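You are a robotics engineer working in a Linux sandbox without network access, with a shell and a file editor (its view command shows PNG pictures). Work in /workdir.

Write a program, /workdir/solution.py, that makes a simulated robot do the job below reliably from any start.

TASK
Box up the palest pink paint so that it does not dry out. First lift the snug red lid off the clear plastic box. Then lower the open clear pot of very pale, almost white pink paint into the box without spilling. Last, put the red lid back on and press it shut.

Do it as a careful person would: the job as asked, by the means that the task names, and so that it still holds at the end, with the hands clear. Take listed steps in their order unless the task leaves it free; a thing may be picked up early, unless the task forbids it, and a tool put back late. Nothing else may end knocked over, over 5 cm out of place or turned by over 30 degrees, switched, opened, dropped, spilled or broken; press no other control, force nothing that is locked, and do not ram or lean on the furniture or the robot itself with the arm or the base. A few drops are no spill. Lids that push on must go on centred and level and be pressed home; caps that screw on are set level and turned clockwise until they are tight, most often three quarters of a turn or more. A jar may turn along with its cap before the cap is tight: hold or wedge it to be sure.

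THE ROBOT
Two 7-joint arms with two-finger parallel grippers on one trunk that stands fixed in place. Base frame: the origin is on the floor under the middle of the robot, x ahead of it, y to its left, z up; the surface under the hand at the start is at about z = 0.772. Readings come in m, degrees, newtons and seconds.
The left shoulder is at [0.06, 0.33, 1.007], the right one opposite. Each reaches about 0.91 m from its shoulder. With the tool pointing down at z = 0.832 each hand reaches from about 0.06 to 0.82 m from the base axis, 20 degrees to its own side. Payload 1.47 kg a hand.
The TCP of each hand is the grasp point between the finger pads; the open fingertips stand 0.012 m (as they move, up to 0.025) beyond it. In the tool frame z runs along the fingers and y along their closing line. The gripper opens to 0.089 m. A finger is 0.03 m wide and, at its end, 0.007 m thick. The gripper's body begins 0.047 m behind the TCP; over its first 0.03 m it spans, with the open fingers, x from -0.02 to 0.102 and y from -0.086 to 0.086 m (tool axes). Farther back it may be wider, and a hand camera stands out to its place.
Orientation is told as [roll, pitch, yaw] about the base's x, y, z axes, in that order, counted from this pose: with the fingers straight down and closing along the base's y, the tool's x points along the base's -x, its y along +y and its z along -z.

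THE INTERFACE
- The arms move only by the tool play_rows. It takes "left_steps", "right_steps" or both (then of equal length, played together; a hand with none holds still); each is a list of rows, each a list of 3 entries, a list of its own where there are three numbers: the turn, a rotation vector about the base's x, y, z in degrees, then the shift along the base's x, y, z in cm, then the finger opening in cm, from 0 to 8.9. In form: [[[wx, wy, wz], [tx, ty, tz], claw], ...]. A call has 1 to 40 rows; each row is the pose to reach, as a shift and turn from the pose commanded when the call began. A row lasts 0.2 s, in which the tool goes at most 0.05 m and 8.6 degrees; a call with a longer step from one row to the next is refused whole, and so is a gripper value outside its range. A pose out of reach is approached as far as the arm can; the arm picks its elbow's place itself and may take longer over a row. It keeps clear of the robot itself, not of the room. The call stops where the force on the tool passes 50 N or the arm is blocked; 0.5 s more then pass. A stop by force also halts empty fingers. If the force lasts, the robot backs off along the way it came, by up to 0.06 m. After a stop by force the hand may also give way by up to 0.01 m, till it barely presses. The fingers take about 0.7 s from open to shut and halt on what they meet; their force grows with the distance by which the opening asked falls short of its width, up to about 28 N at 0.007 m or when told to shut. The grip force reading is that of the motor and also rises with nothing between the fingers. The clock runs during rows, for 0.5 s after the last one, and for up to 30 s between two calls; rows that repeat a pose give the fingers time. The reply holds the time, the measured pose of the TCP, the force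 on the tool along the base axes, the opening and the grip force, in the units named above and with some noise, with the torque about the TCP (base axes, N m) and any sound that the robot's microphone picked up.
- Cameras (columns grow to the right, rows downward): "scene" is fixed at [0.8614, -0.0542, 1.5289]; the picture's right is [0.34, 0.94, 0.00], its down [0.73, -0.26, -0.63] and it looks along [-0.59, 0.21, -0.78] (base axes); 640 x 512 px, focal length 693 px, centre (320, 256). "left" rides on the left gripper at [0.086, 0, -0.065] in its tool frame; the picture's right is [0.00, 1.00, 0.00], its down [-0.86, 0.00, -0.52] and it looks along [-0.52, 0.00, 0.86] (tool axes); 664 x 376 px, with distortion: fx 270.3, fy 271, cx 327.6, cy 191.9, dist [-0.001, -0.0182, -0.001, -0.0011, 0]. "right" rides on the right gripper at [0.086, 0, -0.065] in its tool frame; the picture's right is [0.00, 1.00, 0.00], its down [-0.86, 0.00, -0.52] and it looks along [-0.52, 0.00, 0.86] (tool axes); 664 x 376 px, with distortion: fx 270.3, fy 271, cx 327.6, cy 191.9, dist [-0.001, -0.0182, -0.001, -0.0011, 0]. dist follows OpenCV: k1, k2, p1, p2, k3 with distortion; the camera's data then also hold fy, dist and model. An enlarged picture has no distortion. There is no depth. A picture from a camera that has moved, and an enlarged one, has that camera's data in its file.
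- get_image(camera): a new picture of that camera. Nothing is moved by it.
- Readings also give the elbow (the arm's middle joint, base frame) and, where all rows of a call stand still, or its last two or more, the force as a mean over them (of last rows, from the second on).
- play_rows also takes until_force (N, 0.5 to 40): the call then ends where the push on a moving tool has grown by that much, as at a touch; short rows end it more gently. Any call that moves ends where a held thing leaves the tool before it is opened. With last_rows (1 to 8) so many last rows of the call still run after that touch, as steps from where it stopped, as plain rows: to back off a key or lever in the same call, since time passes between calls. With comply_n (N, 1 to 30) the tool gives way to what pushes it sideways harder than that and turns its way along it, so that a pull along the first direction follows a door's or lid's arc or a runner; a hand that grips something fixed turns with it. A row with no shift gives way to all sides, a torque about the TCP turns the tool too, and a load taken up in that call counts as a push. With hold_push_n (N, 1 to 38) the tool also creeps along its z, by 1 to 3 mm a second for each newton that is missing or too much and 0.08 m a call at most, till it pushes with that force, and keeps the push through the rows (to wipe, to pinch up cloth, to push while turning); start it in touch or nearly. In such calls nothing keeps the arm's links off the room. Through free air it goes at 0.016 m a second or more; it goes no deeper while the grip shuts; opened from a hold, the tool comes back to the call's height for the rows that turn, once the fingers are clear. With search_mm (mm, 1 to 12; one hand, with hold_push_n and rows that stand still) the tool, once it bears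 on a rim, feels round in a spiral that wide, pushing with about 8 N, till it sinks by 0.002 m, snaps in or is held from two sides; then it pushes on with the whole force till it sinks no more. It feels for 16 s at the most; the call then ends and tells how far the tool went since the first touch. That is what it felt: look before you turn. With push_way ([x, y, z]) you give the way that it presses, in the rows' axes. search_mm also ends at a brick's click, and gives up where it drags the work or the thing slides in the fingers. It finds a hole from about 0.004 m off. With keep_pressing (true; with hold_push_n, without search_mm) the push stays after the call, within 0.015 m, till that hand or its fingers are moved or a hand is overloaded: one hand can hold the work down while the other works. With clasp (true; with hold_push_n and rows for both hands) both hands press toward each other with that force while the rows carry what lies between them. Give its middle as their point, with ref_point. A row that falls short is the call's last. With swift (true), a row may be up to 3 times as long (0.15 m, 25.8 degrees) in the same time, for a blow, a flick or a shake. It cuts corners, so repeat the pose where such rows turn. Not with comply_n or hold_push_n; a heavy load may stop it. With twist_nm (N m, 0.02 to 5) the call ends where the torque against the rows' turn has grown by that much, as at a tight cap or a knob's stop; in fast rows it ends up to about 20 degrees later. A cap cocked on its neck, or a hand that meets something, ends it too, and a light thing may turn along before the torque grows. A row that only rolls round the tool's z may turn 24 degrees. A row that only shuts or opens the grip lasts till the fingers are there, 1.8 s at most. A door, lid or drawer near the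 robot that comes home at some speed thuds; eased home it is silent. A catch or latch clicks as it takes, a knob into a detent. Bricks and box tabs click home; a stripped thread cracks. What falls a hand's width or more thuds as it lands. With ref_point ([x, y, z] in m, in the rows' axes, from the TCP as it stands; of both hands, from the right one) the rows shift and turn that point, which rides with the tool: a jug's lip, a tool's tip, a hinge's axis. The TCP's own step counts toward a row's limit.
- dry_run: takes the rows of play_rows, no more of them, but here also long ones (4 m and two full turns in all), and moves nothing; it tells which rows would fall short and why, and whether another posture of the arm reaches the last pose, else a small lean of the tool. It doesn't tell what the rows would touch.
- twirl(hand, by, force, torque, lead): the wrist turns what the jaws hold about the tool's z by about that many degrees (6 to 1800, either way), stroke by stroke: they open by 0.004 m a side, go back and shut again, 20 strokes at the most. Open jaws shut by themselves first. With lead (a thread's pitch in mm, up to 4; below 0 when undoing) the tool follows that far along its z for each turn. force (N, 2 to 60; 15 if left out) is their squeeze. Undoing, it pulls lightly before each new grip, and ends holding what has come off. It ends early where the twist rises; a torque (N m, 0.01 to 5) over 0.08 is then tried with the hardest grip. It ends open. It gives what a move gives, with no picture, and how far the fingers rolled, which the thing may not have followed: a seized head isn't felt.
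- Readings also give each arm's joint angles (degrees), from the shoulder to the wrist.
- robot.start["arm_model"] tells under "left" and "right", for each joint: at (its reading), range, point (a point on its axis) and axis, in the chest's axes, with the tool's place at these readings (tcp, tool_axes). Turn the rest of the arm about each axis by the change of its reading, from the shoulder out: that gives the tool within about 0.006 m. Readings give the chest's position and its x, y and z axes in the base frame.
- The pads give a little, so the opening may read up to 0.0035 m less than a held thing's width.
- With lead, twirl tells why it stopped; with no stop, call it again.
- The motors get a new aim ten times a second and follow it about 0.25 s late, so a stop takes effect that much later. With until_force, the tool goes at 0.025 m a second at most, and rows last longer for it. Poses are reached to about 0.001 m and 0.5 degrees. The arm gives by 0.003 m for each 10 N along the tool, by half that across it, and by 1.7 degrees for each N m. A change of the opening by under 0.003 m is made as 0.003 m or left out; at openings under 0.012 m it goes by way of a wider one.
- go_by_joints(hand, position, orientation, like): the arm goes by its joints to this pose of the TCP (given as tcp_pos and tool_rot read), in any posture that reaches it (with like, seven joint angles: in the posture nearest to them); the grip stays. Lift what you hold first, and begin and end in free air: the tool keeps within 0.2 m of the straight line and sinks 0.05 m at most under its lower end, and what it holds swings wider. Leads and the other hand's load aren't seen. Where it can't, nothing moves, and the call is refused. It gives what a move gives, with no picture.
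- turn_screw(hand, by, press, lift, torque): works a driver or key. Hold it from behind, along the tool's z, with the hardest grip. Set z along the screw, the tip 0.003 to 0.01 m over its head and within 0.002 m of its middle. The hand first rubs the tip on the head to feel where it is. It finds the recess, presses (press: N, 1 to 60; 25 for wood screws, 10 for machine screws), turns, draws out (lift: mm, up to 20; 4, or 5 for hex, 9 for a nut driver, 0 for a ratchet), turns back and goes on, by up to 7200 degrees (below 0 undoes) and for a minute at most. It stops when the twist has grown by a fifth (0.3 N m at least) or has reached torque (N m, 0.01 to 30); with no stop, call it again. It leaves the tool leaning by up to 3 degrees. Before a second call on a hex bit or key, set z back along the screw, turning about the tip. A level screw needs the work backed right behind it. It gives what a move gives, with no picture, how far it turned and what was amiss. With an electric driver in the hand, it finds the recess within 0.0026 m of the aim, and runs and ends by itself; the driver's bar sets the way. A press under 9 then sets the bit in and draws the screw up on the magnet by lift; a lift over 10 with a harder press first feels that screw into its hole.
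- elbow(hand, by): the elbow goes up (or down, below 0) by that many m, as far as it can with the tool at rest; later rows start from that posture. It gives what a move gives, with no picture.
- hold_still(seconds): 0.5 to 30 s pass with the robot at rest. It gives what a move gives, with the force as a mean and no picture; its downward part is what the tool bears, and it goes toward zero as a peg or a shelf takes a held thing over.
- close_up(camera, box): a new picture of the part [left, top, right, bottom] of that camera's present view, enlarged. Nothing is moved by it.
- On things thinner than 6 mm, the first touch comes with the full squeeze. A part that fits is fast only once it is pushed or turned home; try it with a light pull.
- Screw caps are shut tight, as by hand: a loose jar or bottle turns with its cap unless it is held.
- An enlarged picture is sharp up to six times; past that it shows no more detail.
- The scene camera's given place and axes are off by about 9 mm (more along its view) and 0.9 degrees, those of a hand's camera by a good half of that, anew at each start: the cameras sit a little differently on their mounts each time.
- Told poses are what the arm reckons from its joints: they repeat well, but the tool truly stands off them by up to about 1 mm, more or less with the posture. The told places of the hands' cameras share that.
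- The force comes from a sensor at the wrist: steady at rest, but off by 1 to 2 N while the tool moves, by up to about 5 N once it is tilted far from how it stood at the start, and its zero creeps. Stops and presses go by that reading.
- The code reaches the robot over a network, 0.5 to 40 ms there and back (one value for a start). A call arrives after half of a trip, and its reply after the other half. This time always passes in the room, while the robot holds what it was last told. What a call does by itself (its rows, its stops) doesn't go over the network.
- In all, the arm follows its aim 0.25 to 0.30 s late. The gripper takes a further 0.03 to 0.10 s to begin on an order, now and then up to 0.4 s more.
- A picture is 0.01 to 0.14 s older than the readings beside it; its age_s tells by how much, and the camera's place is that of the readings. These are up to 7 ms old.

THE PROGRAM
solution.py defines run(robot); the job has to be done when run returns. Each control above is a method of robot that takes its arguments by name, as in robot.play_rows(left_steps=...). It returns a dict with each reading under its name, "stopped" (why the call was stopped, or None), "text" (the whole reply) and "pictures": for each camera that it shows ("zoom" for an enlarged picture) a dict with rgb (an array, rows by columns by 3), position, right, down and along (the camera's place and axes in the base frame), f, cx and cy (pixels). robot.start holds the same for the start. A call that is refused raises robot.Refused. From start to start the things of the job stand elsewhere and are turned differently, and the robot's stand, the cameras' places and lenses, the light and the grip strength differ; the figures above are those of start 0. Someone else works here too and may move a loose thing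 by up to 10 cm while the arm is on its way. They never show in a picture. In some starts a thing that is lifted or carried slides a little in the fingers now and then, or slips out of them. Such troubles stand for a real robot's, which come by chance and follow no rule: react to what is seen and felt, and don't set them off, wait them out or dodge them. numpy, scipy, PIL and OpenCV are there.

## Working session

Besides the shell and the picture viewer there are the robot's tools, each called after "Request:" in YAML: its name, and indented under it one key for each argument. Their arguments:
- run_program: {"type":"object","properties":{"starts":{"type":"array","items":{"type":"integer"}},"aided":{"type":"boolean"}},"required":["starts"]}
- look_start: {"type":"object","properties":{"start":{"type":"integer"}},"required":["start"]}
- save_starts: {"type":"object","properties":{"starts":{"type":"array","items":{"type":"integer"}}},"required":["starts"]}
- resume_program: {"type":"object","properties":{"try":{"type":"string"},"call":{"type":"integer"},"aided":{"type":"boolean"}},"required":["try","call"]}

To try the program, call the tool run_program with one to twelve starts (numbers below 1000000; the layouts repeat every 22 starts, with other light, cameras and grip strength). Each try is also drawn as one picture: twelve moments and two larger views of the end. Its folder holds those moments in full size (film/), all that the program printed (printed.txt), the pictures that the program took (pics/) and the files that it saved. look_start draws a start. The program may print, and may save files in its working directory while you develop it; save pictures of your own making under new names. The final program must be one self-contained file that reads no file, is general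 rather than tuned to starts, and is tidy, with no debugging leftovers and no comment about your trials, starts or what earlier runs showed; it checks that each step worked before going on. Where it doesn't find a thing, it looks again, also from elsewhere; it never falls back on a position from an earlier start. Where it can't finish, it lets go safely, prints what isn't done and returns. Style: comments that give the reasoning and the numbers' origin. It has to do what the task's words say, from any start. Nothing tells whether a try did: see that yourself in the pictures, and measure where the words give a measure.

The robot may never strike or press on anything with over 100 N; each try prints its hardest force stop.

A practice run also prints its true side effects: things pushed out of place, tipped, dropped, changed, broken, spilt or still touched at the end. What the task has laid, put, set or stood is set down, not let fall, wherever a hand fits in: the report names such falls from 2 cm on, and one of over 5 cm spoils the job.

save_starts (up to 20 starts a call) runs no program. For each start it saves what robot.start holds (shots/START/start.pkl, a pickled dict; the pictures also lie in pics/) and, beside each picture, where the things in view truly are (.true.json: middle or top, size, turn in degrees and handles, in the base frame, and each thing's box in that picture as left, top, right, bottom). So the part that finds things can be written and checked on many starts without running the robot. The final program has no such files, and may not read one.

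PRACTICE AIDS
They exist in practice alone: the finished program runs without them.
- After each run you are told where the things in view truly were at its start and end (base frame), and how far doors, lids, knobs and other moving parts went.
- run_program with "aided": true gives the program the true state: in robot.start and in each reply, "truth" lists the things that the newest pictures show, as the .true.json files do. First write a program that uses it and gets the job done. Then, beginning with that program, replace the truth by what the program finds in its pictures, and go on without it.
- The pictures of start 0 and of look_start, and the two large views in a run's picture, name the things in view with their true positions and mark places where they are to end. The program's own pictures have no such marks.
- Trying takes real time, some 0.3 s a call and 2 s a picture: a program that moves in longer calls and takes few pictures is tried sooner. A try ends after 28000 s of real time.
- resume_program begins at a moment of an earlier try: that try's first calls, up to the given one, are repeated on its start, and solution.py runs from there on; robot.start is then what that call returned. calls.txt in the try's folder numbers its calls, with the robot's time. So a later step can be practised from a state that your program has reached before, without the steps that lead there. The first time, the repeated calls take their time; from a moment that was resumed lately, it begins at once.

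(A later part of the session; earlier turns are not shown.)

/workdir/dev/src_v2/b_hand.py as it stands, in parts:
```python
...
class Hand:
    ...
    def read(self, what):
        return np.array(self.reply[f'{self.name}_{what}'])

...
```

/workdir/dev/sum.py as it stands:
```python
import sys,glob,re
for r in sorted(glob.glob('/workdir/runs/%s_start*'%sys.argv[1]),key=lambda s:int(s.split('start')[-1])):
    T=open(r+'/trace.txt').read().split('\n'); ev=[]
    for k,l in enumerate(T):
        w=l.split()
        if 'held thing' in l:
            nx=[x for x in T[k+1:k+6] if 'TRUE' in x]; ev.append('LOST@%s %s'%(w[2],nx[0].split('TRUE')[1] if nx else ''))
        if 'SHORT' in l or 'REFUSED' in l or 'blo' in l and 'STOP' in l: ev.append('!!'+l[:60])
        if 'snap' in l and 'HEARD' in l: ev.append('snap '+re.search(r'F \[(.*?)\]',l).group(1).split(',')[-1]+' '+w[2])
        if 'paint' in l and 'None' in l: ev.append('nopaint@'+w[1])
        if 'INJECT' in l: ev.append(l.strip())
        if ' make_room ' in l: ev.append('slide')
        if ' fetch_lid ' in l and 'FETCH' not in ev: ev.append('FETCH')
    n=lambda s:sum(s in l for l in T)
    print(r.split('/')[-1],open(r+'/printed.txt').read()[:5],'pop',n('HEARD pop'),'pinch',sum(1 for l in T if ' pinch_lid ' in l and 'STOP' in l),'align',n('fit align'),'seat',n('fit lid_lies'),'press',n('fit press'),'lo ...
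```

Request:
run_program:
  starts: [3,7,10,15,18,21]
  aided: true

```text
start 3: the program ran to its end; ended at 312 s after 312 calls; force stops 0; side effects: none; picture: runs/052_start3/film.png
truly, at the start (base frame, m): odds box middle [0.58, 0.0, 0.802], turned 0.0 degrees; pot of pale pink paint middle [0.635, -0.114, 0.799], turned -95.0 degrees; lid middle [0.58, 0.0, 0.831], turned 0.0 degrees
truly, at the end (base frame, m): odds box middle [0.579, -0.001, 0.802], turned 0.0 degrees; pot of pale pink paint middle [0.592, -0.003, 0.803], turned -96.0 degrees; lid middle [0.58, 0.0, 0.833], turned 0.0 degrees; pot of violet paint middle [0.827, -0.045, 0.799], turned -143.0 degrees; rinse jar middle [0.81, -0.295, 0.822], turned -90.0 degrees; pot of violet paint middle [0.821, 0.119, 0.799], turned -139.0 degrees; pot of violet paint middle [0.881, 0.062, 0.855], turned -121.0 degrees; pot lid middle [0.881, 0.061, 0.822], turned -125.0 degrees; canvas middle [0.835, -0.45, 0.78], turned -88.0 degrees; pot of violet paint middle [0.881, 0.061, 0.799], turned -125.0 degrees
Stopped: the lid would not snap shut. Not done: put the lid on and press it shut.
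t 312.4

start 7: the program ran to its end; ended at 211 s after 175 calls; force stops 0; side effects: none; picture: runs/052_start7/film.png
truly, at the start (base frame, m): odds box middle [0.48, 0.0, 0.802], turned 0.0 degrees; pot of pale pink paint middle [0.573, 0.203, 0.799], turned -14.0 degrees; lid middle [0.48, 0.0, 0.831], turned 0.0 degrees; finished canvas middle [0.52, 0.43, 0.756], turned -99.0 degrees; pot of violet paint middle [0.721, 0.119, 0.799], turned -139.0 degrees; pot of violet paint middle [0.781, 0.062, 0.855], turned -121.0 degrees
truly, at the end (base frame, m): odds box middle [0.48, 0.0, 0.802], turned 0.0 degrees; pot of pale pink paint middle [0.494, -0.001, 0.803], turned -15.0 degrees; lid middle [0.48, 0.0, 0.831], turned 0.0 degrees; finished canvas middle [0.52, 0.43, 0.756], turned -99.0 degrees; pot of cobalt paint middle [0.681, 0.436, 0.775], turned -131.0 degrees; pot of cobalt paint middle [0.767, 0.351, 0.775], turned -141.0 degrees; pot of violet paint middle [0.727, -0.045, 0.799], turned -143.0 degrees; pot of cobalt paint middle [0.763, 0.437, 0.775], turned -109.0 degrees; pot of violet paint middle [0.721, 0.119, 0.799], turned -139.0 degrees; cup of sky blue paint middle [0.749, 0.533, 0.775], turned -126.0 degrees; pot of violet paint middle [0.781, 0.062, 0.855], turned -121.0 degrees; pot lid middle [0.781, 0.061, 0.822], turned -125.0 degrees; pot of violet paint middle [0.781, 0.061, 0.799], turned -125.0 degrees; sheet of paper middle [0.5, 0.69, 0.748], its own corners [[0.421, 0.791, 0.748], [0.432, 0.581, 0.749], [0.58, 0.589, 0.748], [0.569, 0.799, 0.748]], 100% lying open
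Done: the pot is in the box and the lid is shut.
t 210.7

start 10: the program ran to its end; ended at 219 s after 177 calls; force stops 1, the hardest at 50 N; side effects: none; picture: runs/052_start10/film.png
truly, at the start (base frame, m): odds box middle [0.48, 0.0, 0.802], turned 0.0 degrees; pot of pale pink paint middle [0.584, 0.161, 0.799], turned -112.0 degrees; lid middle [0.48, 0.0, 0.831], turned 0.0 degrees
truly, at the end (base frame, m): odds box middle [0.48, 0.001, 0.802], turned -1.0 degrees; pot of pale pink paint middle [0.492, 0.001, 0.803], turned -112.0 degrees; lid middle [0.48, 0.001, 0.831], turned -1.0 degrees; finished canvas middle [0.52, 0.43, 0.756], turned -99.0 degrees; pot of cobalt paint middle [0.681, 0.436, 0.775], turned -131.0 degrees; pot of cobalt paint middle [0.767, 0.351, 0.775], turned -141.0 degrees; pot of violet paint middle [0.727, -0.045, 0.799], turned -143.0 degrees; pot of cobalt paint middle [0.763, 0.437, 0.775], turned -109.0 degrees; pot of violet paint middle [0.721, 0.119, 0.799], turned -139.0 degrees; cup of sky blue paint middle [0.749, 0.533, 0.775], turned -126.0 degrees; pot of violet paint middle [0.781, 0.062, 0.855], turned -121.0 degrees; pot lid middle [0.781, 0.061, 0.822], turned -125.0 degrees; pot of violet paint middle [0.781, 0.061, 0.799], turned -125.0 degrees; sheet of paper middle [0.5, 0.69, 0.748], its own corners [[0.421, 0.791, 0.748], [0.432, 0.581, 0.749], [0.58, 0.589, 0.748], [0.569, 0.799, 0.748]], 100% lying open
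Done: the pot is in the box and the lid is shut.
t 219.1

start 15: the program ran to its end; ended at 235 s after 197 calls; force stops 0; side effects: none; picture: runs/052_start15/film.png
truly, at the start (base frame, m): odds box middle [0.48, 0.0, 0.802], turned 0.0 degrees; pot of pale pink paint middle [0.507, 0.123, 0.799], turned 113.0 degrees; lid middle [0.48, 0.0, 0.831], turned 0.0 degrees
truly, at the end (base frame, m): odds box middle [0.481, 0.002, 0.802], turned -1.0 degrees; lid middle [0.481, 0.002, 0.831], turned -1.0 degrees; finished canvas middle [0.52, 0.43, 0.756], turned -99.0 degrees; pot of cobalt paint middle [0.681, 0.436, 0.775], turned -131.0 degrees; pot of cobalt paint middle [0.767, 0.352, 0.775], turned -141.0 degrees; pot of violet paint middle [0.727, -0.045, 0.799], turned -143.0 degrees; pot of cobalt paint middle [0.763, 0.437, 0.775], turned -109.0 degrees; pot of violet paint middle [0.721, 0.119, 0.799], turned -139.0 degrees; cup of sky blue paint middle [0.749, 0.533, 0.775], turned -126.0 degrees; pot of violet paint middle [0.781, 0.062, 0.855], turned -121.0 degrees; pot lid middle [0.781, 0.061, 0.822], turned -125.0 degrees; pot of violet paint middle [0.781, 0.061, 0.799], turned -125.0 degrees; sheet of paper middle [0.5, 0.69, 0.748], its own corners [[0.421, 0.791, 0.748], [0.432, 0.581, 0.749], [0.579, 0.589, 0.748], [0.568, 0.799, 0.748]], 100% lying open
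Done: the pot is in the box and the lid is shut.
t 234.7

start 18: the program ran to its end; ended at 234 s after 193 calls; force stops 0; side effects: none; picture: runs/052_start18/film.png
truly, at the start (base frame, m): odds box middle [0.48, 0.0, 0.802], turned 0.0 degrees; pot of pale pink paint middle [0.59, 0.168, 0.799], turned -154.0 degrees; lid middle [0.48, 0.0, 0.831], turned 0.0 degrees
truly, at the end (base frame, m): odds box middle [0.481, 0.002, 0.802], turned -1.0 degrees; lid middle [0.481, 0.002, 0.831], turned -1.0 degrees; finished canvas middle [0.52, 0.43, 0.756], turned -99.0 degrees; pot of cobalt paint middle [0.681, 0.436, 0.775], turned -131.0 degrees; pot of cobalt paint middle [0.767, 0.351, 0.775], turned -141.0 degrees; pot of violet paint middle [0.727, -0.045, 0.799], turned -143.0 degrees; pot of cobalt paint middle [0.763, 0.437, 0.775], turned -109.0 degrees; pot of violet paint middle [0.721, 0.119, 0.799], turned -139.0 degrees; cup of sky blue paint middle [0.749, 0.533, 0.775], turned -126.0 degrees; pot of violet paint middle [0.781, 0.062, 0.855], turned -121.0 degrees; pot lid middle [0.781, 0.061, 0.822], turned -125.0 degrees; pot of violet paint middle [0.781, 0.061, 0.799], turned -125.0 degrees; sheet of paper middle [0.5, 0.69, 0.748], its own corners [[0.421, 0.791, 0.748], [0.432, 0.581, 0.749], [0.58, 0.589, 0.748], [0.569, 0.799, 0.748]], 100% lying open
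Done: the pot is in the box and the lid is shut.
t 234.4

start 21: the program ran to its end; ended at 217 s after 180 calls; force stops 0; side effects: none; picture: runs/052_start21/film.png
truly, at the start (base frame, m): odds box middle [0.53, -0.05, 0.802], turned 0.0 degrees; pot of pale pink paint middle [0.596, 0.081, 0.799], turned -16.0 degrees; lid middle [0.53, -0.05, 0.831], turned 0.0 degrees
truly, at the end (base frame, m): odds box middle [0.529, -0.05, 0.802], turned 0.0 degrees; lid middle [0.529, -0.05, 0.831], turned 0.0 degrees; finished canvas middle [0.57, 0.38, 0.756], turned -99.0 degrees; pot of cobalt paint middle [0.731, 0.386, 0.775], turned -131.0 degrees; pot of violet paint middle [0.777, -0.095, 0.799], turned -143.0 degrees; pot of violet paint middle [0.771, 0.069, 0.799], turned -139.0 degrees; sheet of paper middle [0.55, 0.64, 0.748], its own corners [[0.471, 0.741, 0.748], [0.482, 0.531, 0.749], [0.63, 0.539, 0.748], [0.619, 0.749, 0.748]], 100% lying open; pot of cobalt paint middle [0.813, 0.387, 0.775], turned -109.0 degrees; cup of sky blue paint middle [0.799, 0.483, 0.775], turned -126.0 degrees; pot of cobalt paint middle [0.817, 0.301, 0.775], turned -141.0 degrees; pot of violet paint middle [0.831, 0.012, 0.855], turned -121.0 degrees; pot lid middle [0.831, 0.011, 0.822], turned -125.0 degrees; pot of violet paint middle [0.831, 0.011, 0.799], turned -125.0 degrees
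Done: the pot is in the box and the lid is shut.
t 217.2
```

```bash
cd /workdir; python3 dev/sum.py 052; grep -n "INJECT\|fit lid_lies\|press_lid\|fit measure_box\|fit tie_cam" runs/052_start3/trace.txt | cut -c1-170; echo; grep -n "press_lid" runs/052_start10/trace.txt | cut -c1-190
```

```text
052_start3 Stopp pop 1 pinch 10 align 17 seat 7 press 0 locate 15 ['INJECT A off 0.099 [0.588, 0.114, 0.785] 3', 'slide', 'INJECT B off 0.055 [0.587, 0.047, 0.813] 46', 'INJECT B off 0.065 [0.589, 0.048, 0.813] 45', 'LOST@pinch_lid ']
052_start7 Done: pop 1 pinch 5 align 2 seat 3 press 1 locate 9 ['INJECT A off 0.103 [0.491, -0.118, 0.785] 3', 'slide', 'INJECT B off 0.093 [0.486, -0.079, 0.785] 3', 'slide', 'INJECT B off 0.037 [0.49, -0.007, 0.816] 41', 'LOST@pinch_lid  lid [0.481, -0.097, 0.834] yaw 0.0 tilt 44', 'snap  23.2 press_lid']
052_start10 Done: pop 1 pinch 4 align 2 seat 3 press 1 locate 10 ['INJECT A off 0.056 [0.481, -0.064, 0.815] 50', 'INJECT B off 0.113 [0.48, -0.111, 0.785] 3', 'slide', 'INJECT B off 0.102 [0.484, -0.08, 0.785] 3', 'slide', 'snap  26.2 press_lid']
052_start15 Done: pop 1 pinch 6 align 3 seat 3 press 1 locate 11 ['INJECT A off 0.031 [0.483, -0.035, 0.835] 19', 'INJECT B off 0.109 [0.484, -0.101, 0.785] 3', 'slide', 'LOST@lay_lid_on  lid [0.487, -0.03, 0.813] yaw 2.0 tilt 47', 'INJECT B off 0.038 [0.487, -0.03, 0.813] 47', 'LOST@pinch_lid  lid [0.488, -0.039, 0.82] yaw 3.0 tilt 32', 'LOST@park_lid  lid [0.467, -0.067, 0.785] yaw 5.0 tilt 4', 'slide', 'snap  32.9 press_lid']
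052_start18 Done: pop 1 pinch 5 align 3 seat 3 press 1 locate 10 ['INJECT A off 0.051 [0.489, -0.062, 0.816] 43', 'INJECT B off 0.085 [0.485, -0.081, 0.81] 40', 'LOST@pinch_lid  lid [0.489, -0.085, 0.815] yaw 2.0 tilt 32', 'INJECT B off 0.109 [0.495, -0.123, 0.785] 3', 'snap  30.8 press_lid']
052_start21 Done: pop 1 pinch 4 align 3 seat 3 press 1 locate 10 ['INJECT A off 0.105 [0.553, -0.163, 0.785] 3', 'slide', 'INJECT B off 0.038 [0.537, -0.094, 0.813] 46', 'INJECT B off 0.097 [0.552, -0.137, 0.785] 3', 'slide', 'snap  27.8 press_lid']
36:      fit tie_cameras 13 LID [580.7 -3.5 829.3 -0.0 0.1 -0.7] vs guess [-0.2 -1.5 -2.2 -0.0 0.1 -1.3] [0.9] 
37:      fit tie_cameras 13 LID [580.7 -3.5 829.3 -0.0 0.1 -0.7] vs guess [0.0 0.0 0.0 0.0 0.0 0.0] [0.98] cam [-3.0 3.3 -0.6 -0.0 0.2 0.8]
59:   INJECT A off 0.099 [0.588, 0.114, 0.785] 3
66:      fit measure_box 17 RIM [580.4 -2.9 829.2 -0.2 0.1 -0.6] vs guess [-0.3 0.6 -0.0 -0.1 0.1 0.1] [0.95] 
80:      fit measure_box 20 RIM [580.3 -3.0 829.2 -0.3 0.1 -0.7] vs guess [-0.2 -0.1 -0.1 -0.1 -0.0 -0.0] [0.96] 
86:      fit measure_box 22 RIM [580.0 -21.8 829.1 -0.3 0.1 -0.7] vs guess [-0.3 -0.2 -0.0 -0.0 0.0 -0.1] [0.9] 
102:   INJECT B off 0.055 [0.587, 0.047, 0.813] 46
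105:      fit lid_lies_in_seat 25 LID [582.4 -23.8 850.2 -13.0 1.6 -4.5] vs guess [2.3 -2.0 19.0 -12.7 1.6 -3.7] [0.26 0.4 ] 
146:   INJECT B off 0.065 [0.589, 0.048, 0.813] 45
149:      fit lid_lies_in_seat 32 LID [573.3 -24.2 833.1 13.3 4.2 -2.5] vs guess [-6.7 -2.5 1.9 13.6 4.2 -1.7] [0.11 0.26] 
200:      fit lid_lies_in_seat 47 LID [580.8 -22.1 835.0 5.3 0.2 -0.9] vs guess [0.8 -0.2 3.8 5.6 0.1 -0.2] [0.47 0.67] 
226:      fit lid_lies_in_seat 57 LID [580.0 -19.9 833.9 -0.2 -3.2 -0.8] vs guess [-0.0 0.9 2.8 0.0 -3.3 -0.1] [0.43 0.63] 
267:      fit lid_lies_in_seat 69 LID [579.8 -18.8 834.3 -6.5 -3.2 -0.1] vs guess [-1.2 2.0 3.1 -6.3 -3.3 0.6] [0.51 0.65] 
296:      fit lid_lies_in_seat 79 LID [581.1 -21.8 834.5 3.9 1.4 -0.5] vs guess [-0.4 -0.1 3.3 4.2 1.3 0.3] [0.51 0.66] 
326:      fit lid_lies_in_seat 91 LID [580.5 -20.1 830.5 -2.2 -0.1 -0.3] vs guess [-0.7 0.7 -0.6 -1.9 -0.2 0.4] [0.44 0.6 ] 

188:164 200.1 press_lid l [480.2 56.2 885.3 -0.1 0.2 179.5] F [0.0, 0.0, 0.1] w 0.0    
189:165 200.9 press_lid l [479.8 56.0 869.6 -0.1 0.0 179.4] F [-0.3, 0.2, 0.0] w 0.0    
190:166 202.8 press_lid l [480.7 55.9 861.4 -0.2 0.0 179.5] F [-0.1, 0.0, 0.8] w 0.0 STOP stopped in row 6 (left hand): the force on th   
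191:167 204.2 press_lid l [481.1 55.5 861.1 -0.1 0.1 179.4] F [-1.8, 1.2, 9.4] w 0.0    
192:168 205.5 press_lid l [481.2 55.2 860.9 -0.2 0.1 179.4] F [-5.6, 4.1, 17.7] w 0.0    
193:169 206.9 press_lid l [481.4 55.2 859.9 -0.2 0.2 179.4] F [-8.9, 6.7, 26.2] w 0.0   HEARD snap 
194:170 208.7 press_lid l [479.8 55.5 900.9 0.2 -0.3 179.6] F [0.0, -0.2, -0.2] w 0.0    
195:      fit press_lid 45 LID [480.0 55.6 830.7 0.3 0.1 -0.5] vs guess [-0.3 0.2 -0.0 0.4 0.0 0.1] [0.49 1.  ] 
```

```bash
cd /workdir && sed -n 150,330p runs/052_start3/trace.txt | grep -v "locate_lid [lr]\| pinch_lid r.*w 0.01[3-9]" | cut -c1-165
```

```text
      find_lid locate_lid 33 ('[586.1 49.3 811.7 -45.6 0.3 -5.7]', 0.94, '[0.2 0.2 0.4 0.4 0.6 0.2]')
      find_lid locate_lid 34 ('[587.3 48.1 811.6 -45.8 0.5 -5.8]', 0.9, '[0.2 0.1 0.5 0.3 0.6 0.2]')
138 170.0 pinch_lid r [585.4 18.9 913.3 -0.2 -0.3 174.4] F [-0.1, -0.1, 0.1] w 0.032    
      fit lid_still_there 35 LID [588.3 48.5 810.3 -45.4 0.7 -5.6] vs guess [0.9 1.3 -0.6 0.4 -0.0 0.3] [0.93] 
140 171.0 pinch_lid r [586.3 18.4 871.2 -0.2 -0.2 174.4] F [-0.2, 0.1, 0.1] w 0.032    
141 172.6 pinch_lid r [586.2 18.3 861.2 -0.2 -0.3 174.4] F [0.1, -0.2, 0.1] w 0.032    
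142 173.5 pinch_lid r [586.1 18.3 861.2 -0.2 -0.3 174.4] F [0.0, -0.2, 0.0] w 0.0279    
143 174.5 pinch_lid r [586.7 19.2 861.9 -0.2 -0.3 174.4] F [-0.1, -0.2, -0.1] w 0.0248    
144 175.4 pinch_lid r [586.7 19.2 861.9 -0.2 -0.3 174.4] F [-0.3, -0.1, -0.1] w 0.022    
145 176.8 pinch_lid r [586.3 18.6 863.0 -0.5 -0.1 174.6] F [0.2, -0.2, 2.1] w 0.0204    
146 177.7 pinch_lid r [586.3 18.7 862.9 -0.6 -0.1 174.6] F [0.5, 0.0, 2.2] w 0.0204    
147 178.7 pinch_lid r [586.4 19.0 863.0 -0.3 -0.2 174.6] F [-1.0, -0.8, 3.0] w 0.0204    
148 179.6 pinch_lid r [586.5 19.0 862.9 -0.3 -0.2 174.6] F [-0.2, 0.3, 2.4] w 0.0204    
149 181.2 park_lid r [577.6 100.8 884.9 0.0 3.2 179.6] F [0.2, -0.2, -0.7] w 0.0204    
        TRUE lid [0.58, 0.131, 0.835] yaw 0.0 tilt 46
150 183.3 park_lid r [577.4 100.4 864.7 -0.3 2.8 179.8] F [-0.1, 0.0, -0.1] w 0.0204 STOP stopped in row 8 (right hand): the force on t   
        TRUE lid [0.579, 0.131, 0.815] yaw 0.0 tilt 45
151 184.2 drop_grip r [577.4 100.4 865.7 -0.1 3.3 179.3] F [-0.1, 0.2, -0.1] w 0.022    
        TRUE lid [0.575, 0.108, 0.785] yaw -4.0 tilt 3
152 185.3 drop_grip r [577.1 100.1 895.0 -0.1 3.2 179.3] F [0.1, -0.1, -0.1] w 0.022    
      find_lid locate_lid 36 ('[573.3 107.0 785.6 0.3 -3.7 -5.1]', 0.91, '[0.2 0.2 0.6 1.8 0.7 0.2]')
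156 189.1 pinch_lid r [567.5 65.3 865.6 -0.3 4.2 174.7] F [0.1, -0.2, 0.3] w 0.0248    
      fit lid_still_there 37 LID [575.3 106.6 783.9 0.2 -3.0 -4.9] vs guess [2.0 -0.3 -1.9 -0.0 0.8 0.2] [0.91] 
158 190.2 pinch_lid r [569.8 64.4 822.6 0.0 3.6 174.7] F [0.0, -0.3, 0.0] w 0.0248    
159 192.0 pinch_lid r [569.6 64.6 814.7 -0.1 3.5 174.7] F [-0.2, -0.2, 0.6] w 0.0248 STOP stopped in row 6 (right hand): the force on t   
160 193.2 pinch_lid r [569.7 64.6 814.8 -0.1 3.6 174.7] F [-0.1, 0.2, 0.3] w 0.02    
162 195.0 pinch_lid r [570.1 64.2 814.9 -0.1 3.3 174.7] F [-0.2, 0.0, 0.0] w 0.0127    
163 196.0 pinch_lid r [570.1 64.2 814.9 -0.1 3.3 174.7] F [-0.1, 0.0, 0.0] w 0.012    
164 196.9 pinch_lid r [570.1 64.2 814.9 -0.1 3.3 174.7] F [0.0, -0.2, 0.1] w 0.012    
165 198.2 lay_lid_on r [569.8 63.9 885.9 -0.1 3.3 174.7] F [-0.1, 0.0, -0.2] w 0.012    
        TRUE lid [0.575, 0.107, 0.856] yaw -5.0 tilt 4
166 200.2 align_lid r [579.3 -64.0 888.9 0.6 0.3 178.8] F [0.2, 0.3, -0.1] w 0.012    
        TRUE lid [0.581, -0.021, 0.859] yaw -1.0 tilt 1
      fit align_lid 39 LID [581.3 -21.4 857.1 -2.5 -0.9 -1.9] vs guess [1.2 0.3 -0.0 -2.2 -1.0 -1.2] [0.41 0.59] 
169 201.3 align_lid r [579.6 -66.1 887.3 -1.6 -0.7 -179.9] F [0.1, 0.0, -0.3] w 0.012    
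      fit align_lid 41 LID [580.1 -22.8 856.8 -0.2 0.2 -0.7] vs guess [0.1 -1.1 -0.3 0.1 0.1 0.1] [0.42 0.62] 
172 202.3 align_lid r [579.6 -65.9 887.3 -1.6 -0.7 -179.9] F [0.0, 0.1, -0.3] w 0.012    
      fit align_lid 43 LID [580.0 -22.6 856.9 -0.3 0.1 -0.7] vs guess [-0.0 -0.9 -0.2 -0.0 0.0 0.1] [0.43 0.6 ] 
175 203.4 align_lid r [580.0 -65.4 872.3 -1.6 -0.7 -179.9] F [-0.5, -0.1, -0.1] w 0.012    
        TRUE lid [0.58, -0.021, 0.844] yaw 0.0 tilt 2
      fit align_lid 45 LID [580.2 -22.1 842.1 -0.3 -0.2 -0.4] vs guess [0.2 -0.3 -0.1 0.0 -0.3 0.4] [0.39 0.32] 
178 205.2 lay_lid_on r [580.5 -65.4 867.0 -1.8 -0.9 180.0] F [-0.1, -0.1, 0.0] w 0.012 STOP stopped in row 4 (right hand): the force on t   
        TRUE lid [0.58, -0.021, 0.84] yaw 0.0 tilt 4
179 206.4 drop_grip r [580.1 -65.7 867.0 -1.4 -1.1 180.0] F [-0.1, 0.0, 0.0] w 0.022    
        TRUE lid [0.58, -0.022, 0.838] yaw 0.0 tilt 9
180 207.5 drop_grip r [579.8 -65.4 897.3 -1.4 -1.1 180.0] F [-0.1, 0.1, 0.0] w 0.022    
      fit lid_lies_in_seat 47 LID [580.8 -22.1 835.0 5.3 0.2 -0.9] vs guess [0.8 -0.2 3.8 5.6 0.1 -0.2] [0.47 0.67] 
      find_lid locate_lid 48 ('[579.3 -21.8 837.1 8.9 0.9 -1.0]', 0.92, '[0.3 0.1 0.6 1.0 0.7 0.1]')
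186 211.4 pinch_lid r [578.3 -68.9 910.2 -8.6 -1.2 179.1] F [-0.2, -0.3, -0.2] w 0.0252    
      fit lid_still_there 49 LID [580.2 -22.0 836.5 9.0 0.8 -0.6] vs guess [0.9 -0.2 -0.6 0.1 -0.1 0.4] [0.94] 
188 212.5 pinch_lid r [579.6 -69.2 869.0 -8.6 -1.2 179.1] F [-0.3, -0.3, 0.3] w 0.0252    
189 214.3 pinch_lid r [579.9 -69.2 860.4 -8.6 -1.1 179.1] F [-0.5, -0.7, 0.7] w 0.0252 STOP stopped in row 7 (right hand): the force on t   
190 215.5 pinch_lid r [579.9 -69.3 860.6 -8.7 -1.1 179.1] F [-0.4, -0.5, 0.7] w 0.02    
193 218.3 pinch_lid r [579.5 -69.3 860.6 -8.6 -1.2 179.2] F [-0.2, -0.3, -0.1] w 0.012    
194 219.2 pinch_lid r [579.5 -69.1 860.6 -8.8 -1.1 179.3] F [-0.5, -0.4, 0.0] w 0.012    
195 220.2 lay_lid_on r [579.5 -69.2 885.2 -8.8 -1.1 179.3] F [0.1, -0.6, -0.7] w 0.012    
        TRUE lid [0.58, -0.022, 0.863] yaw -1.0 tilt 10
196 221.3 align_lid r [578.7 -63.6 888.1 0.4 -0.3 179.2] F [-0.2, -0.1, -0.4] w 0.012    
        TRUE lid [0.58, -0.021, 0.858] yaw -1.0 tilt 1
      fit align_lid 51 LID [580.9 -21.2 856.7 -1.7 -1.2 -1.4] vs guess [0.8 -0.5 -0.4 -1.4 -1.3 -0.7] [0.43 0.51] 
199 222.5 align_lid r [578.6 -63.3 887.7 -1.4 -1.6 -179.9] F [0.1, -0.6, -0.4] w 0.012    
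      fit align_lid 53 LID [579.4 -20.0 857.6 0.3 0.2 -0.5] vs guess [-0.6 0.7 0.5 0.6 0.1 0.2] [0.41 0.57] 
202 223.7 align_lid r [578.3 -63.1 872.8 -1.1 -1.0 -179.9] F [1.2, 0.0, -0.4] w 0.012    
        TRUE lid [0.579, -0.019, 0.844] yaw 0.0 tilt 2
      fit align_lid 55 LID [579.4 -19.8 842.6 -0.5 -0.8 -0.4] vs guess [-0.7 1.0 0.4 -0.2 -0.9 0.3] [0.39 0.36] 
205 225.2 lay_lid_on r [578.9 -63.8 869.6 -1.4 -1.3 179.9] F [0.7, -0.4, -0.3] w 0.012 STOP stopped in row 4 (right hand): the force on t   
206 226.3 drop_grip r [578.4 -64.4 869.8 -1.6 -1.7 179.9] F [-0.1, -0.2, -0.3] w 0.022    
        TRUE lid [0.579, -0.019, 0.836] yaw 0.0 tilt 4
207 227.5 drop_grip r [578.5 -63.9 899.9 -1.6 -1.7 179.9] F [0.0, -0.3, -0.3] w 0.022    
      fit lid_lies_in_seat 57 LID [580.0 -19.9 833.9 -0.2 -3.2 -0.8] vs guess [-0.0 0.9 2.8 0.0 -3.3 -0.1] [0.43 0.63] 
      find_lid locate_lid 58 ('[578.3 -19.4 836.2 2.9 -2.7 -1.1]', 0.93, '[0.2 0.2 0.5 1.5 0.6 0.2]')
213 232.2 pinch_lid r [575.9 -64.0 914.8 -2.9 2.1 178.9] F [-0.2, -0.2, 0.2] w 0.0252    
      fit lid_still_there 59 LID [579.5 -20.1 834.5 2.8 -2.3 -0.9] vs guess [1.2 -0.7 -1.7 -0.1 0.3 0.2] [0.94] 
215 233.3 pinch_lid r [577.0 -64.7 872.5 -2.9 2.0 179.4] F [-0.4, -0.1, 0.2] w 0.0252    
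216 235.2 pinch_lid r [576.8 -64.6 862.9 -2.9 2.0 179.4] F [-0.2, -0.3, 0.1] w 0.0252 STOP stopped in row 7 (right hand): the force on t   
        TRUE lid [0.58, -0.019, 0.833] yaw 0.0 tilt 0
217 236.4 pinch_lid r [576.9 -64.6 863.0 -2.9 2.0 179.4] F [-0.1, -0.3, 0.0] w 0.02    
220 239.9 pinch_lid r [577.3 -64.5 866.0 -2.7 1.8 179.4] F [-0.1, -0.4, 0.4] w 0.0096 STOP stopped in row 2 (right hand): the held thing   
221 241.0 pinch_lid r [577.3 -64.4 865.9 -2.7 1.8 179.5] F [-0.1, 0.0, 0.0] w 0.0    
222 242.2 drop_grip r [577.3 -64.4 865.8 -2.7 1.8 179.5] F [-0.3, -0.3, -0.2] w 0.022    
223 243.3 drop_grip r [576.6 -64.0 896.3 -2.8 2.1 179.4] F [-0.1, -0.3, -0.1] w 0.022    
      find_lid locate_lid 60 ('[578.9 -20.5 831.8 0.9 0.8 -0.4]', 0.91, '[0.3 0.2 0.4 1.8 0.7 0.2]')
227 246.9 pinch_lid r [578.9 -64.3 911.8 -0.9 -0.5 179.8] F [-0.2, -0.2, -0.1] w 0.0248    
      fit lid_still_there 61 LID [580.1 -20.1 831.1 0.2 0.7 -0.2] vs guess [1.2 0.4 -0.6 -0.7 -0.1 0.2] [0.91] 
229 248.0 pinch_lid r [580.7 -63.1 870.5 -0.6 -0.6 179.7] F [-0.2, 0.0, 0.1] w 0.0248    
230 249.8 pinch_lid r [580.7 -62.8 862.2 -0.6 -0.5 179.7] F [-0.2, 0.0, 0.7] w 0.0248 STOP stopped in row 6 (right hand): the force on t   
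231 250.9 pinch_lid r [580.7 -62.8 862.4 -0.6 -0.5 179.7] F [-0.6, 0.2, 0.4] w 0.02    
233 252.8 pinch_lid r [580.7 -62.9 862.4 -0.6 -0.5 179.7] F [-0.3, -0.1, 0.0] w 0.0127    
234 253.8 pinch_lid r [580.7 -62.8 862.4 -0.6 -0.5 179.8] F [-0.4, -0.1, 0.0] w 0.012    
235 254.7 pinch_lid r [580.7 -62.8 862.4 -0.6 -0.5 179.8] F [-0.4, -0.1, 0.0] w 0.012    
236 256.3 lay_lid_on r [581.6 -63.4 885.2 -0.2 -0.6 179.7] F [-0.2, -0.4, -0.3] w 0.012    
        TRUE lid [0.581, -0.02, 0.855] yaw 0.0 tilt 0
237 257.8 align_lid r [581.3 -64.0 887.9 0.0 -0.1 179.2] F [0.0, -0.1, -0.3] w 0.012    
        TRUE lid [0.581, -0.021, 0.858] yaw -1.0 tilt 1
      fit align_lid 63 LID [581.9 -21.3 856.2 -3.0 -0.9 -1.3] vs guess [0.8 -0.6 -1.0 -2.7 -1.0 -0.6] [0.44 0.55] 
240 258.8 align_lid r [581.5 -64.6 886.7 -2.5 -0.9 179.9] F [-0.2, -0.1, -0.4] w 0.012    
      fit align_lid 65 LID [581.3 -20.8 856.6 -0.4 0.1 -0.7] vs guess [0.3 -0.1 -0.6 -0.1 -0.0 0.0] [0.44 0.6 ] 
243 259.9 align_lid r [581.2 -64.8 871.8 -2.5 -0.8 179.9] F [-0.3, -0.3, -0.5] w 0.012    
        TRUE lid [0.58, -0.02, 0.844] yaw 0.0 tilt 2
      fit align_lid 67 LID [581.0 -21.1 841.8 0.1 -0.1 -0.4] vs guess [-0.1 -0.3 -0.3 0.4 -0.2 0.3] [0.31 0.39] 
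246 261.4 lay_lid_on r [581.1 -64.3 867.3 -2.0 -1.1 179.8] F [-0.3, -0.3, -0.2] w 0.012 STOP stopped in row 3 (right hand): the force on t   
        TRUE lid [0.58, -0.02, 0.84] yaw 0.0 tilt 3
247 262.6 drop_grip r [581.3 -64.5 868.8 -2.0 -1.1 179.8] F [-0.2, -0.2, 0.0] w 0.0224    
        TRUE lid [0.579, -0.018, 0.836] yaw 0.0 tilt 4
248 263.7 drop_grip r [581.0 -64.7 898.3 -2.0 -1.1 179.8] F [-0.1, -0.4, 0.2] w 0.0224    
      fit lid_lies_in_seat 69 LID [579.8 -18.8 834.3 -6.5 -3.2 -0.1] vs guess [-1.2 2.0 3.1 -6.3 -3.3 0.6] [0.51 0.65] 
      find_lid locate_lid 70 ('[579.8 -19.9 835.5 -1.6 -2.8 -0.4]', 0.91, '[0.2 0.2 0.4 1.7 0.6 0.2]')
254 267.4 pinch_lid r [577.8 -63.8 917.4 0.1 2.9 179.6] F [0.0, 0.0, 0.3] w 0.0224    
      fit lid_still_there 71 LID [579.6 -19.6 834.2 -2.8 -2.3 -0.4] vs guess [-0.2 0.3 -1.3 -1.2 0.4 -0.0] [0.89] 
256 268.5 pinch_lid r [578.1 -62.8 876.4 0.0 2.4 179.6] F [-0.3, -0.2, 0.4] w 0.0224    
257 270.9 pinch_lid r [577.9 -62.8 862.9 -0.1 2.3 179.6] F [-0.2, -0.3, 0.8] w 0.0224 STOP stopped in row 9 (right hand): the force on t   
        TRUE lid [0.58, -0.019, 0.833] yaw 0.0 tilt 0
261 274.7 pinch_lid r [577.8 -62.7 863.0 -0.1 2.3 179.6] F [-0.2, -0.1, 0.4] w 0.012    
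262 275.6 pinch_lid r [577.8 -62.7 863.0 -0.1 2.3 179.6] F [-0.2, 0.2, 0.3] w 0.012    
263 276.4 lay_lid_on r [577.1 -63.2 884.8 0.0 2.2 179.6] F [-0.2, -0.2, -0.3] w 0.012    
        TRUE lid [0.579, -0.02, 0.854] yaw 0.0 tilt 0
264 277.1 align_lid r [579.8 -64.7 883.8 -2.6 0.1 179.4] F [-0.6, 0.1, -0.4] w 0.012    
        TRUE lid [0.581, -0.02, 0.855] yaw 0.0 tilt 3
      fit align_lid 73 LID [581.9 -20.8 853.7 0.3 1.9 -1.1] vs guess [0.4 0.8 -3.4 0.6 1.8 -0.3] [0.49 0.56] 
267 278.2 align_lid r [578.7 -65.1 887.4 -1.9 2.1 179.8] F [-0.2, -0.2, -0.7] w 0.012    
        TRUE lid [0.581, -0.021, 0.858] yaw 0.0 tilt 2
      fit align_lid 75 LID [581.3 -21.7 856.7 -0.2 -0.1 -0.7] vs guess [-0.2 -0.1 -0.4 0.1 -0.2 0.0] [0.5  0.59] 
270 279.3 align_lid r [579.2 -64.7 873.4 -2.0 2.1 179.8] F [-0.2, -0.1, 0.0] w 0.012    
        TRUE lid [0.581, -0.021, 0.845] yaw 0.0 tilt 2
      fit align_lid 77 LID [582.0 -21.2 842.9 -0.8 -0.6 -0.5] vs guess [0.5 0.5 0.7 -0.5 -0.7 0.2] [0.49 0.32] 
273 280.9 lay_lid_on r [579.0 -65.0 868.7 -2.0 1.7 179.9] F [-0.5, -0.1, -0.3] w 0.012 STOP stopped in row 4 (right hand): the force on t   
        TRUE lid [0.581, -0.021, 0.84] yaw 0.0 tilt 3
274 282.0 drop_grip r [579.1 -65.1 868.7 -2.1 1.7 179.4] F [-0.1, -0.3, 0.2] w 0.0224    
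        TRUE lid [0.581, -0.021, 0.837] yaw 0.0 tilt 7
275 283.2 drop_grip r [578.5 -65.4 898.8 -2.1 1.7 179.4] F [-0.1, -0.1, 0.1] w 0.0224    
      fit lid_lies_in_seat 79 LID [581.1 -21.8 834.5 3.9 1.4 -0.5] vs guess [-0.4 -0.1 3.3 4.2 1.3 0.3] [0.51 0.66] 
      find_lid locate_lid 80 ('[579.6 -21.1 836.5 6.2 2.3 -0.6]', 0.91, '[0.3 0.1 0.5 1.3 0.8 0.2]')
281 287.1 pinch_lid r [580.1 -67.5 912.0 -6.3 -2.5 179.1] F [-0.4, -0.3, 0.0] w 0.0224    
      fit lid_still_there 81 LID [580.6 -21.6 835.5 6.5 2.0 -0.3] vs guess [1.1 -0.6 -0.9 0.2 -0.3 0.4] [0.94] 
283 288.2 pinch_lid r [580.8 -68.1 870.0 -6.8 -2.2 179.2] F [-0.3, -0.1, 0.2] w 0.0224    
284 290.2 pinch_lid r [581.3 -68.0 861.6 -6.8 -2.1 179.1] F [-0.6, -0.4, 0.8] w 0.0224 STOP stopped in row 7 (right hand): the force on t   
288 293.9 pinch_lid r [581.3 -67.5 861.9 -6.9 -2.2 179.6] F [-1.8, 0.8, 0.1] w 0.012    
289 294.9 pinch_lid r [581.4 -67.5 861.9 -6.9 -2.2 179.6] F [-2.1, 1.0, 0.1] w 0.012    
290 295.8 lay_lid_on r [581.2 -68.3 885.7 -6.8 -2.1 179.4] F [-0.2, -0.3, -0.4] w 0.012    
        TRUE lid [0.581, -0.022, 0.861] yaw 0.0 tilt 7
291 296.5 align_lid r [581.4 -65.3 887.9 -0.1 -0.1 178.7] F [0.3, -0.5, -0.5] w 0.012    
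        TRUE lid [0.583, -0.022, 0.858] yaw -1.0 tilt 1
      fit align_lid 83 LID [583.0 -21.9 856.4 -3.1 -1.4 -1.7] vs guess [1.8 -1.2 -0.7 -2.8 -1.5 -0.9] [0.4  0.46] 
294 297.6 align_lid r [580.8 -65.1 886.6 -2.8 -1.3 -179.8] F [-0.4, 0.1, -0.6] w 0.012    
        TRUE lid [0.58, -0.021, 0.859] yaw 0.0 tilt 2
      fit align_lid 85 LID [581.3 -21.0 856.6 0.1 0.2 -0.3] vs guess [0.1 -0.4 -0.5 0.4 0.1 0.4] [0.4  0.63] 
297 298.6 align_lid r [579.3 -64.1 872.7 -2.1 -1.0 -179.9] F [-0.3, -0.2, -0.3] w 0.012    
        TRUE lid [0.579, -0.02, 0.844] yaw 0.0 tilt 2
      fit align_lid 87 LID [580.1 -20.5 842.4 -0.8 -0.5 -0.3] vs guess [-1.1 0.2 0.3 -0.6 -0.6 0.5] [0.42 0.38] 
300 299.6 align_lid r [580.1 -64.2 872.2 -2.3 -1.5 -179.9] F [-0.3, -0.1, -0.4] w 0.012    
      fit align_lid 89 LID [580.6 -20.2 842.1 -0.5 0.1 -0.3] vs guess [-0.6 0.5 -0.0 -0.2 -0.0 0.4] [0.41 0.39] 
303 301.0 lay_lid_on r [580.3 -64.3 863.5 -2.3 -1.5 -179.9] F [-0.3, 0.1, 0.9] w 0.012    
        TRUE lid [0.58, -0.02, 0.836] yaw 0.0 tilt 3
304 302.2 drop_grip r [580.3 -64.9 862.8 -2.2 -1.5 -179.9] F [-0.2, -0.1, 0.0] w 0.0224    
        TRUE lid [0.58, -0.019, 0.833] yaw 0.0 tilt 0
305 303.3 drop_grip r [580.6 -64.8 893.3 -2.3 -1.4 -179.9] F [0.0, 0.0, 0.1] w 0.0224    
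      fit lid_lies_in_seat 91 LID [580.5 -20.1 830.5 -2.2 -0.1 -0.3] vs guess [-0.7 0.7 -0.6 -1.9 -0.2 0.4] [0.44 0.6 ] 
308 304.7 let_go r [580.1 -64.7 999.5 -2.3 -1.5 -179.9] F [0.0, 0.0, -0.5] w 0.0224    
309 307.8 let_go r [499.9 -360.4 1050.0 0.2 0.1 -90.0] F [-0.1, 0.1, 0.0] w 0.0224    [-1.3, -7.7, -2.5, 111.7, -0.3, 75.8, -93.7]
310 308.9 let_go l [519.1 -1.4 799.0 -0.2 67.9 179.8] F [-0.7, -0.9, -0.5] w 0.0784    
        TRUE odd [0.579, -0.001, 0.802] yaw 0.0 tilt 0
```

```bash
cd /workdir && python3 - <<'E'
import re
T=open('runs/052_start10/trace.txt').read().split('\n')
for k,l in enumerate(T):
    m=re.search(r'F \[(.*?)\]',l)
    if m:
        F=[float(v) for v in m.group(1).split(',')]
        if 'STOP' in l or max(map(abs,F))>10: print(k,l[:190])
E
sed -n 40,100p runs/052_start10/trace.txt | cut -c1-170
```

```text
41  37  57.9 pinch_lid l [451.4 43.5 861.2 0.3 0.0 179.4] F [-0.4, 0.4, 0.4] w 0.0237 STOP stopped in row 7 (left hand): the force on th   
48  44  65.2 pull_lid_off r [421.6 1.2 799.7 -0.5 68.7 178.9] F [-4.1, -4.5, 13.0] w 0.0789    
81  70  96.5 park_lid l [479.0 -121.5 817.3 0.2 3.4 179.4] F [-1.1, 0.1, 2.5] w 0.0009 STOP stopped in row 20 (left hand): the force on t   
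102  87 124.5 set_pot_down l [493.3 2.1 808.2 0.1 0.0 89.6] F [-0.2, 0.2, -1.5] w 0.0648 STOP stopped in row 20 (left hand): the force on t   
113  98 137.8 pinch_lid l [481.6 -136.2 815.2 -0.2 3.7 150.2] F [-0.3, 0.5, 1.0] w 0.0237 STOP stopped in row 7 (left hand): the force on th   
140 122 160.9 pinch_lid l [479.0 -68.6 814.8 0.0 3.3 178.0] F [-0.4, 0.4, 0.8] w 0.0249 STOP stopped in row 7 (left hand): the force on th   
167 146 184.8 pinch_lid l [486.0 -38.0 815.2 0.2 3.2 174.3] F [-0.5, -0.1, 0.7] w 0.0249 STOP stopped in row 7 (left hand): the force on th   
189 166 202.8 press_lid l [480.7 55.9 861.4 -0.2 0.0 179.5] F [-0.1, 0.0, 0.8] w 0.0 STOP stopped in row 6 (left hand): the force on th   
191 168 205.5 press_lid l [481.2 55.2 860.9 -0.2 0.1 179.4] F [-5.6, 4.1, 17.7] w 0.0    
192 169 206.9 press_lid l [481.4 55.2 859.9 -0.2 0.2 179.4] F [-8.9, 6.7, 26.2] w 0.0   HEARD snap 
      fit lid_still_there 14 LID [480.5 0.7 830.7 0.0 0.0 -0.5] vs guess [-0.3 -0.3 -0.8 0.0 0.0 -0.0] [0.93] 
 36  56.0 pinch_lid l [450.7 43.3 870.0 0.2 0.0 179.4] F [-0.2, 0.2, 0.3] w 0.0237    
 37  57.9 pinch_lid l [451.4 43.5 861.2 0.3 0.0 179.4] F [-0.4, 0.4, 0.4] w 0.0237 STOP stopped in row 7 (left hand): the force on th   
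 38  58.9 pinch_lid l [451.4 43.5 861.2 0.3 0.0 179.3] F [-0.5, 0.1, 0.3] w 0.0207    
 39  59.9 pinch_lid l [451.4 43.5 861.3 0.3 0.0 179.3] F [-0.4, 0.2, 0.1] w 0.0168    
 40  60.9 pinch_lid l [451.4 43.5 861.3 0.3 0.0 179.3] F [-0.4, 0.1, 0.0] w 0.0141    
 41  61.9 pinch_lid l [451.1 43.8 861.4 0.2 0.0 179.5] F [1.0, 1.9, 0.3] w 0.012    
 42  62.9 pinch_lid l [451.1 43.7 861.4 0.2 0.0 179.5] F [1.3, 2.3, 0.4] w 0.012    
 43  64.2 pull_lid_off r [421.4 1.1 799.7 -0.4 68.4 179.0] F [-2.9, -2.9, 8.2] w 0.0789    
 44  65.2 pull_lid_off r [421.6 1.2 799.7 -0.5 68.7 178.9] F [-4.1, -4.5, 13.0] w 0.0789    
 45  67.6 pull_lid_off l [450.0 43.3 885.2 0.2 0.0 179.4] F [-0.1, 0.1, -0.3] w 0.012   HEARD pop 
        TRUE odd [0.481, 0.003, 0.802] yaw -1.0 tilt 0
        TRUE lid [0.48, 0.0, 0.855] yaw 0.0 tilt 1
 46  68.4 pull_lid_off r [421.5 2.3 799.7 -0.9 68.3 178.7] F [-0.4, 1.3, -1.1] w 0.0789    
 47  69.8 park_lid l [448.3 -13.3 887.3 0.1 -0.1 -178.5] F [-0.3, 0.1, -0.3] w 0.012    
        TRUE lid [0.479, -0.055, 0.857] yaw 2.0 tilt 1
 48  71.0 park_lid l [448.1 -13.1 887.1 0.1 -0.1 -178.5] F [-0.3, 0.1, 0.0] w 0.0405    
        TRUE lid [0.481, -0.064, 0.815] yaw 5.0 tilt 50
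 49  71.8 park_lid l [448.2 -13.4 897.8 0.2 0.0 -178.5] F [-0.2, 0.1, 0.4] w 0.0405    
 50  73.2 park_lid l [448.1 -13.4 897.0 0.2 -0.1 -178.5] F [-0.1, 0.0, 0.0] w 0.0    
   INJECT A off 0.056 [0.481, -0.064, 0.815] 50
 51  74.4 drop_grip l [448.1 -13.4 897.0 0.2 -0.1 -178.5] F [-0.2, 0.1, 0.1] w 0.0219    
 52  75.6 drop_grip l [448.2 -13.1 927.4 0.2 0.0 -178.5] F [-0.3, 0.3, -0.2] w 0.0219    
 53  76.8 locate_lid l [454.8 1.2 1023.4 0.0 15.0 179.9] F [-0.1, 0.4, -0.2] w 0.0219    
        TRUE lid [0.483, -0.066, 0.814] yaw 5.0 tilt 48
      find_lid locate_lid 15 ('[483.6 -65.6 813.3 48.4 0.3 5.0]', 1.0, '[0.2 0.2 0.6 0.2 0.6 0.2]')
 55  78.4 locate_lid l [457.7 -65.6 982.3 0.0 14.9 179.9] F [-0.1, 0.4, -0.5] w 0.0219    
        TRUE lid [0.486, -0.068, 0.812] yaw 3.0 tilt 45
      find_lid locate_lid 16 ('[485.9 -67.3 812.7 45.9 0.1 3.7]', 0.96, '[0.2 0.1 0.5 0.3 0.5 0.1]')
 58  80.2 pinch_lid l [483.7 -37.6 913.9 -0.2 -0.1 -176.3] F [-0.2, 0.1, -0.1] w 0.0321    
      fit lid_still_there 17 LID [486.4 -68.5 811.7 45.0 0.6 3.2] vs guess [0.5 -1.6 0.1 -0.9 -0.1 -0.7] [0.93] 
 60  81.4 pinch_lid l [484.4 -37.9 872.0 -0.1 0.0 -176.9] F [-0.1, 0.2, 0.0] w 0.0321    
 61  83.0 pinch_lid l [484.3 -38.2 862.9 -0.1 0.1 -176.8] F [-0.1, 0.2, 0.1] w 0.0321    
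 62  84.0 pinch_lid l [484.3 -38.2 862.9 -0.1 0.1 -176.8] F [-0.1, 0.2, 0.1] w 0.0288    
 63  85.0 pinch_lid l [484.3 -38.2 862.9 -0.1 0.1 -176.8] F [-0.2, 0.2, 0.2] w 0.0249    
 64  86.0 pinch_lid l [484.3 -38.1 862.9 -0.1 0.1 -176.8] F [-0.1, 0.2, 0.2] w 0.0219    
 65  87.3 pinch_lid l [484.3 -38.2 862.9 -0.1 0.0 -176.8] F [-0.3, 0.2, 0.1] w 0.0204    
 66  88.3 pinch_lid l [484.3 -38.2 862.9 -0.1 0.0 -176.8] F [-0.3, 0.2, 0.1] w 0.0204    
 67  89.3 pinch_lid l [484.3 -38.2 862.9 -0.1 0.0 -176.8] F [-0.3, 0.1, 0.1] w 0.0204    
 68  90.3 pinch_lid l [484.3 -38.2 862.9 -0.1 0.0 -176.8] F [-0.2, 0.2, 0.1] w 0.0204    
 69  91.9 park_lid l [478.6 -121.4 886.1 -0.2 3.6 179.3] F [0.1, 0.1, 0.3] w 0.0201    
        TRUE lid [0.481, -0.152, 0.836] yaw -1.0 tilt 45
 70  96.5 park_lid l [479.0 -121.5 817.3 0.2 3.4 179.4] F [-1.1, 0.1, 2.5] w 0.0009 STOP stopped in row 20 (left hand): the force on t   
        TRUE lid [0.462, -0.164, 0.787] yaw -30.0 tilt 5
 71  97.7 drop_grip l [480.5 -121.0 817.8 0.3 3.5 179.4] F [0.3, 0.9, 3.3] w 0.0216    
        TRUE lid [0.464, -0.174, 0.787] yaw -30.0 tilt 5
 72  98.9 drop_grip l [479.2 -121.2 847.2 0.2 3.4 179.4] F [-0.1, 0.2, -0.1] w 0.0216    
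        TRUE lid [0.462, -0.173, 0.785] yaw -30.0 tilt 3
 73 100.5 locate_lid l [457.1 -133.4 978.8 0.2 15.3 179.9] F [0.1, 0.1, 0.2] w 0.0216    
      find_lid locate_lid 18 ('[461.7 -173.5 785.3 2.3 -2.8 -30.0]', 0.96, '[0.2 0.2 0.6 1.2 0.7 0.2]')
 75 102.2 locate_lid l [437.8 -172.9 978.4 0.1 15.2 180.0] F [0.0, 0.1, 0.2] w 0.0216    
      find_lid locate_lid 19 ('[461.3 -173.0 786.6 1.2 -3.6 -30.0]', 1.0, '[0.2 0.2 0.6 1.1 0.6 0.2]')
      fit measure_box 20 RIM [480.4 1.2 830.9 -0.1 0.0 -0.5] vs guess [-0.4 0.1 -0.0 -0.1 -0.0 0.1] [0.95] 
 79 106.2 grip_pot l [582.6 160.9 929.3 0.1 0.0 89.6] F [-0.2, 0.2, 0.1] w 0.0885    
      paint grip_pot 21 [582.5 161.0 818.0 0.0 0.0 0.0]
 81 107.5 grip_pot l [583.7 160.5 869.3 0.2 0.0 89.6] F [0.1, 0.1, 0.2] w 0.0885    
      paint grip_pot 22 [584.5 162.0 818.0 0.0 0.0 0.0]
 83 111.1 grip_pot l [585.3 162.1 804.3 0.1 -0.1 89.6] F [-0.3, 0.2, 0.2] w 0.0885    
 84 112.8 grip_pot l [585.1 162.1 804.2 0.1 0.0 89.6] F [-0.2, 0.5, 0.1] w 0.0648    
 85 116.0 lower_pot_in l [567.4 132.3 913.7 0.0 0.0 89.6] F [-0.1, 0.4, -1.5] w 0.0648    
        TRUE pot [0.567, 0.131, 0.909] yaw -112.0 tilt 0
```

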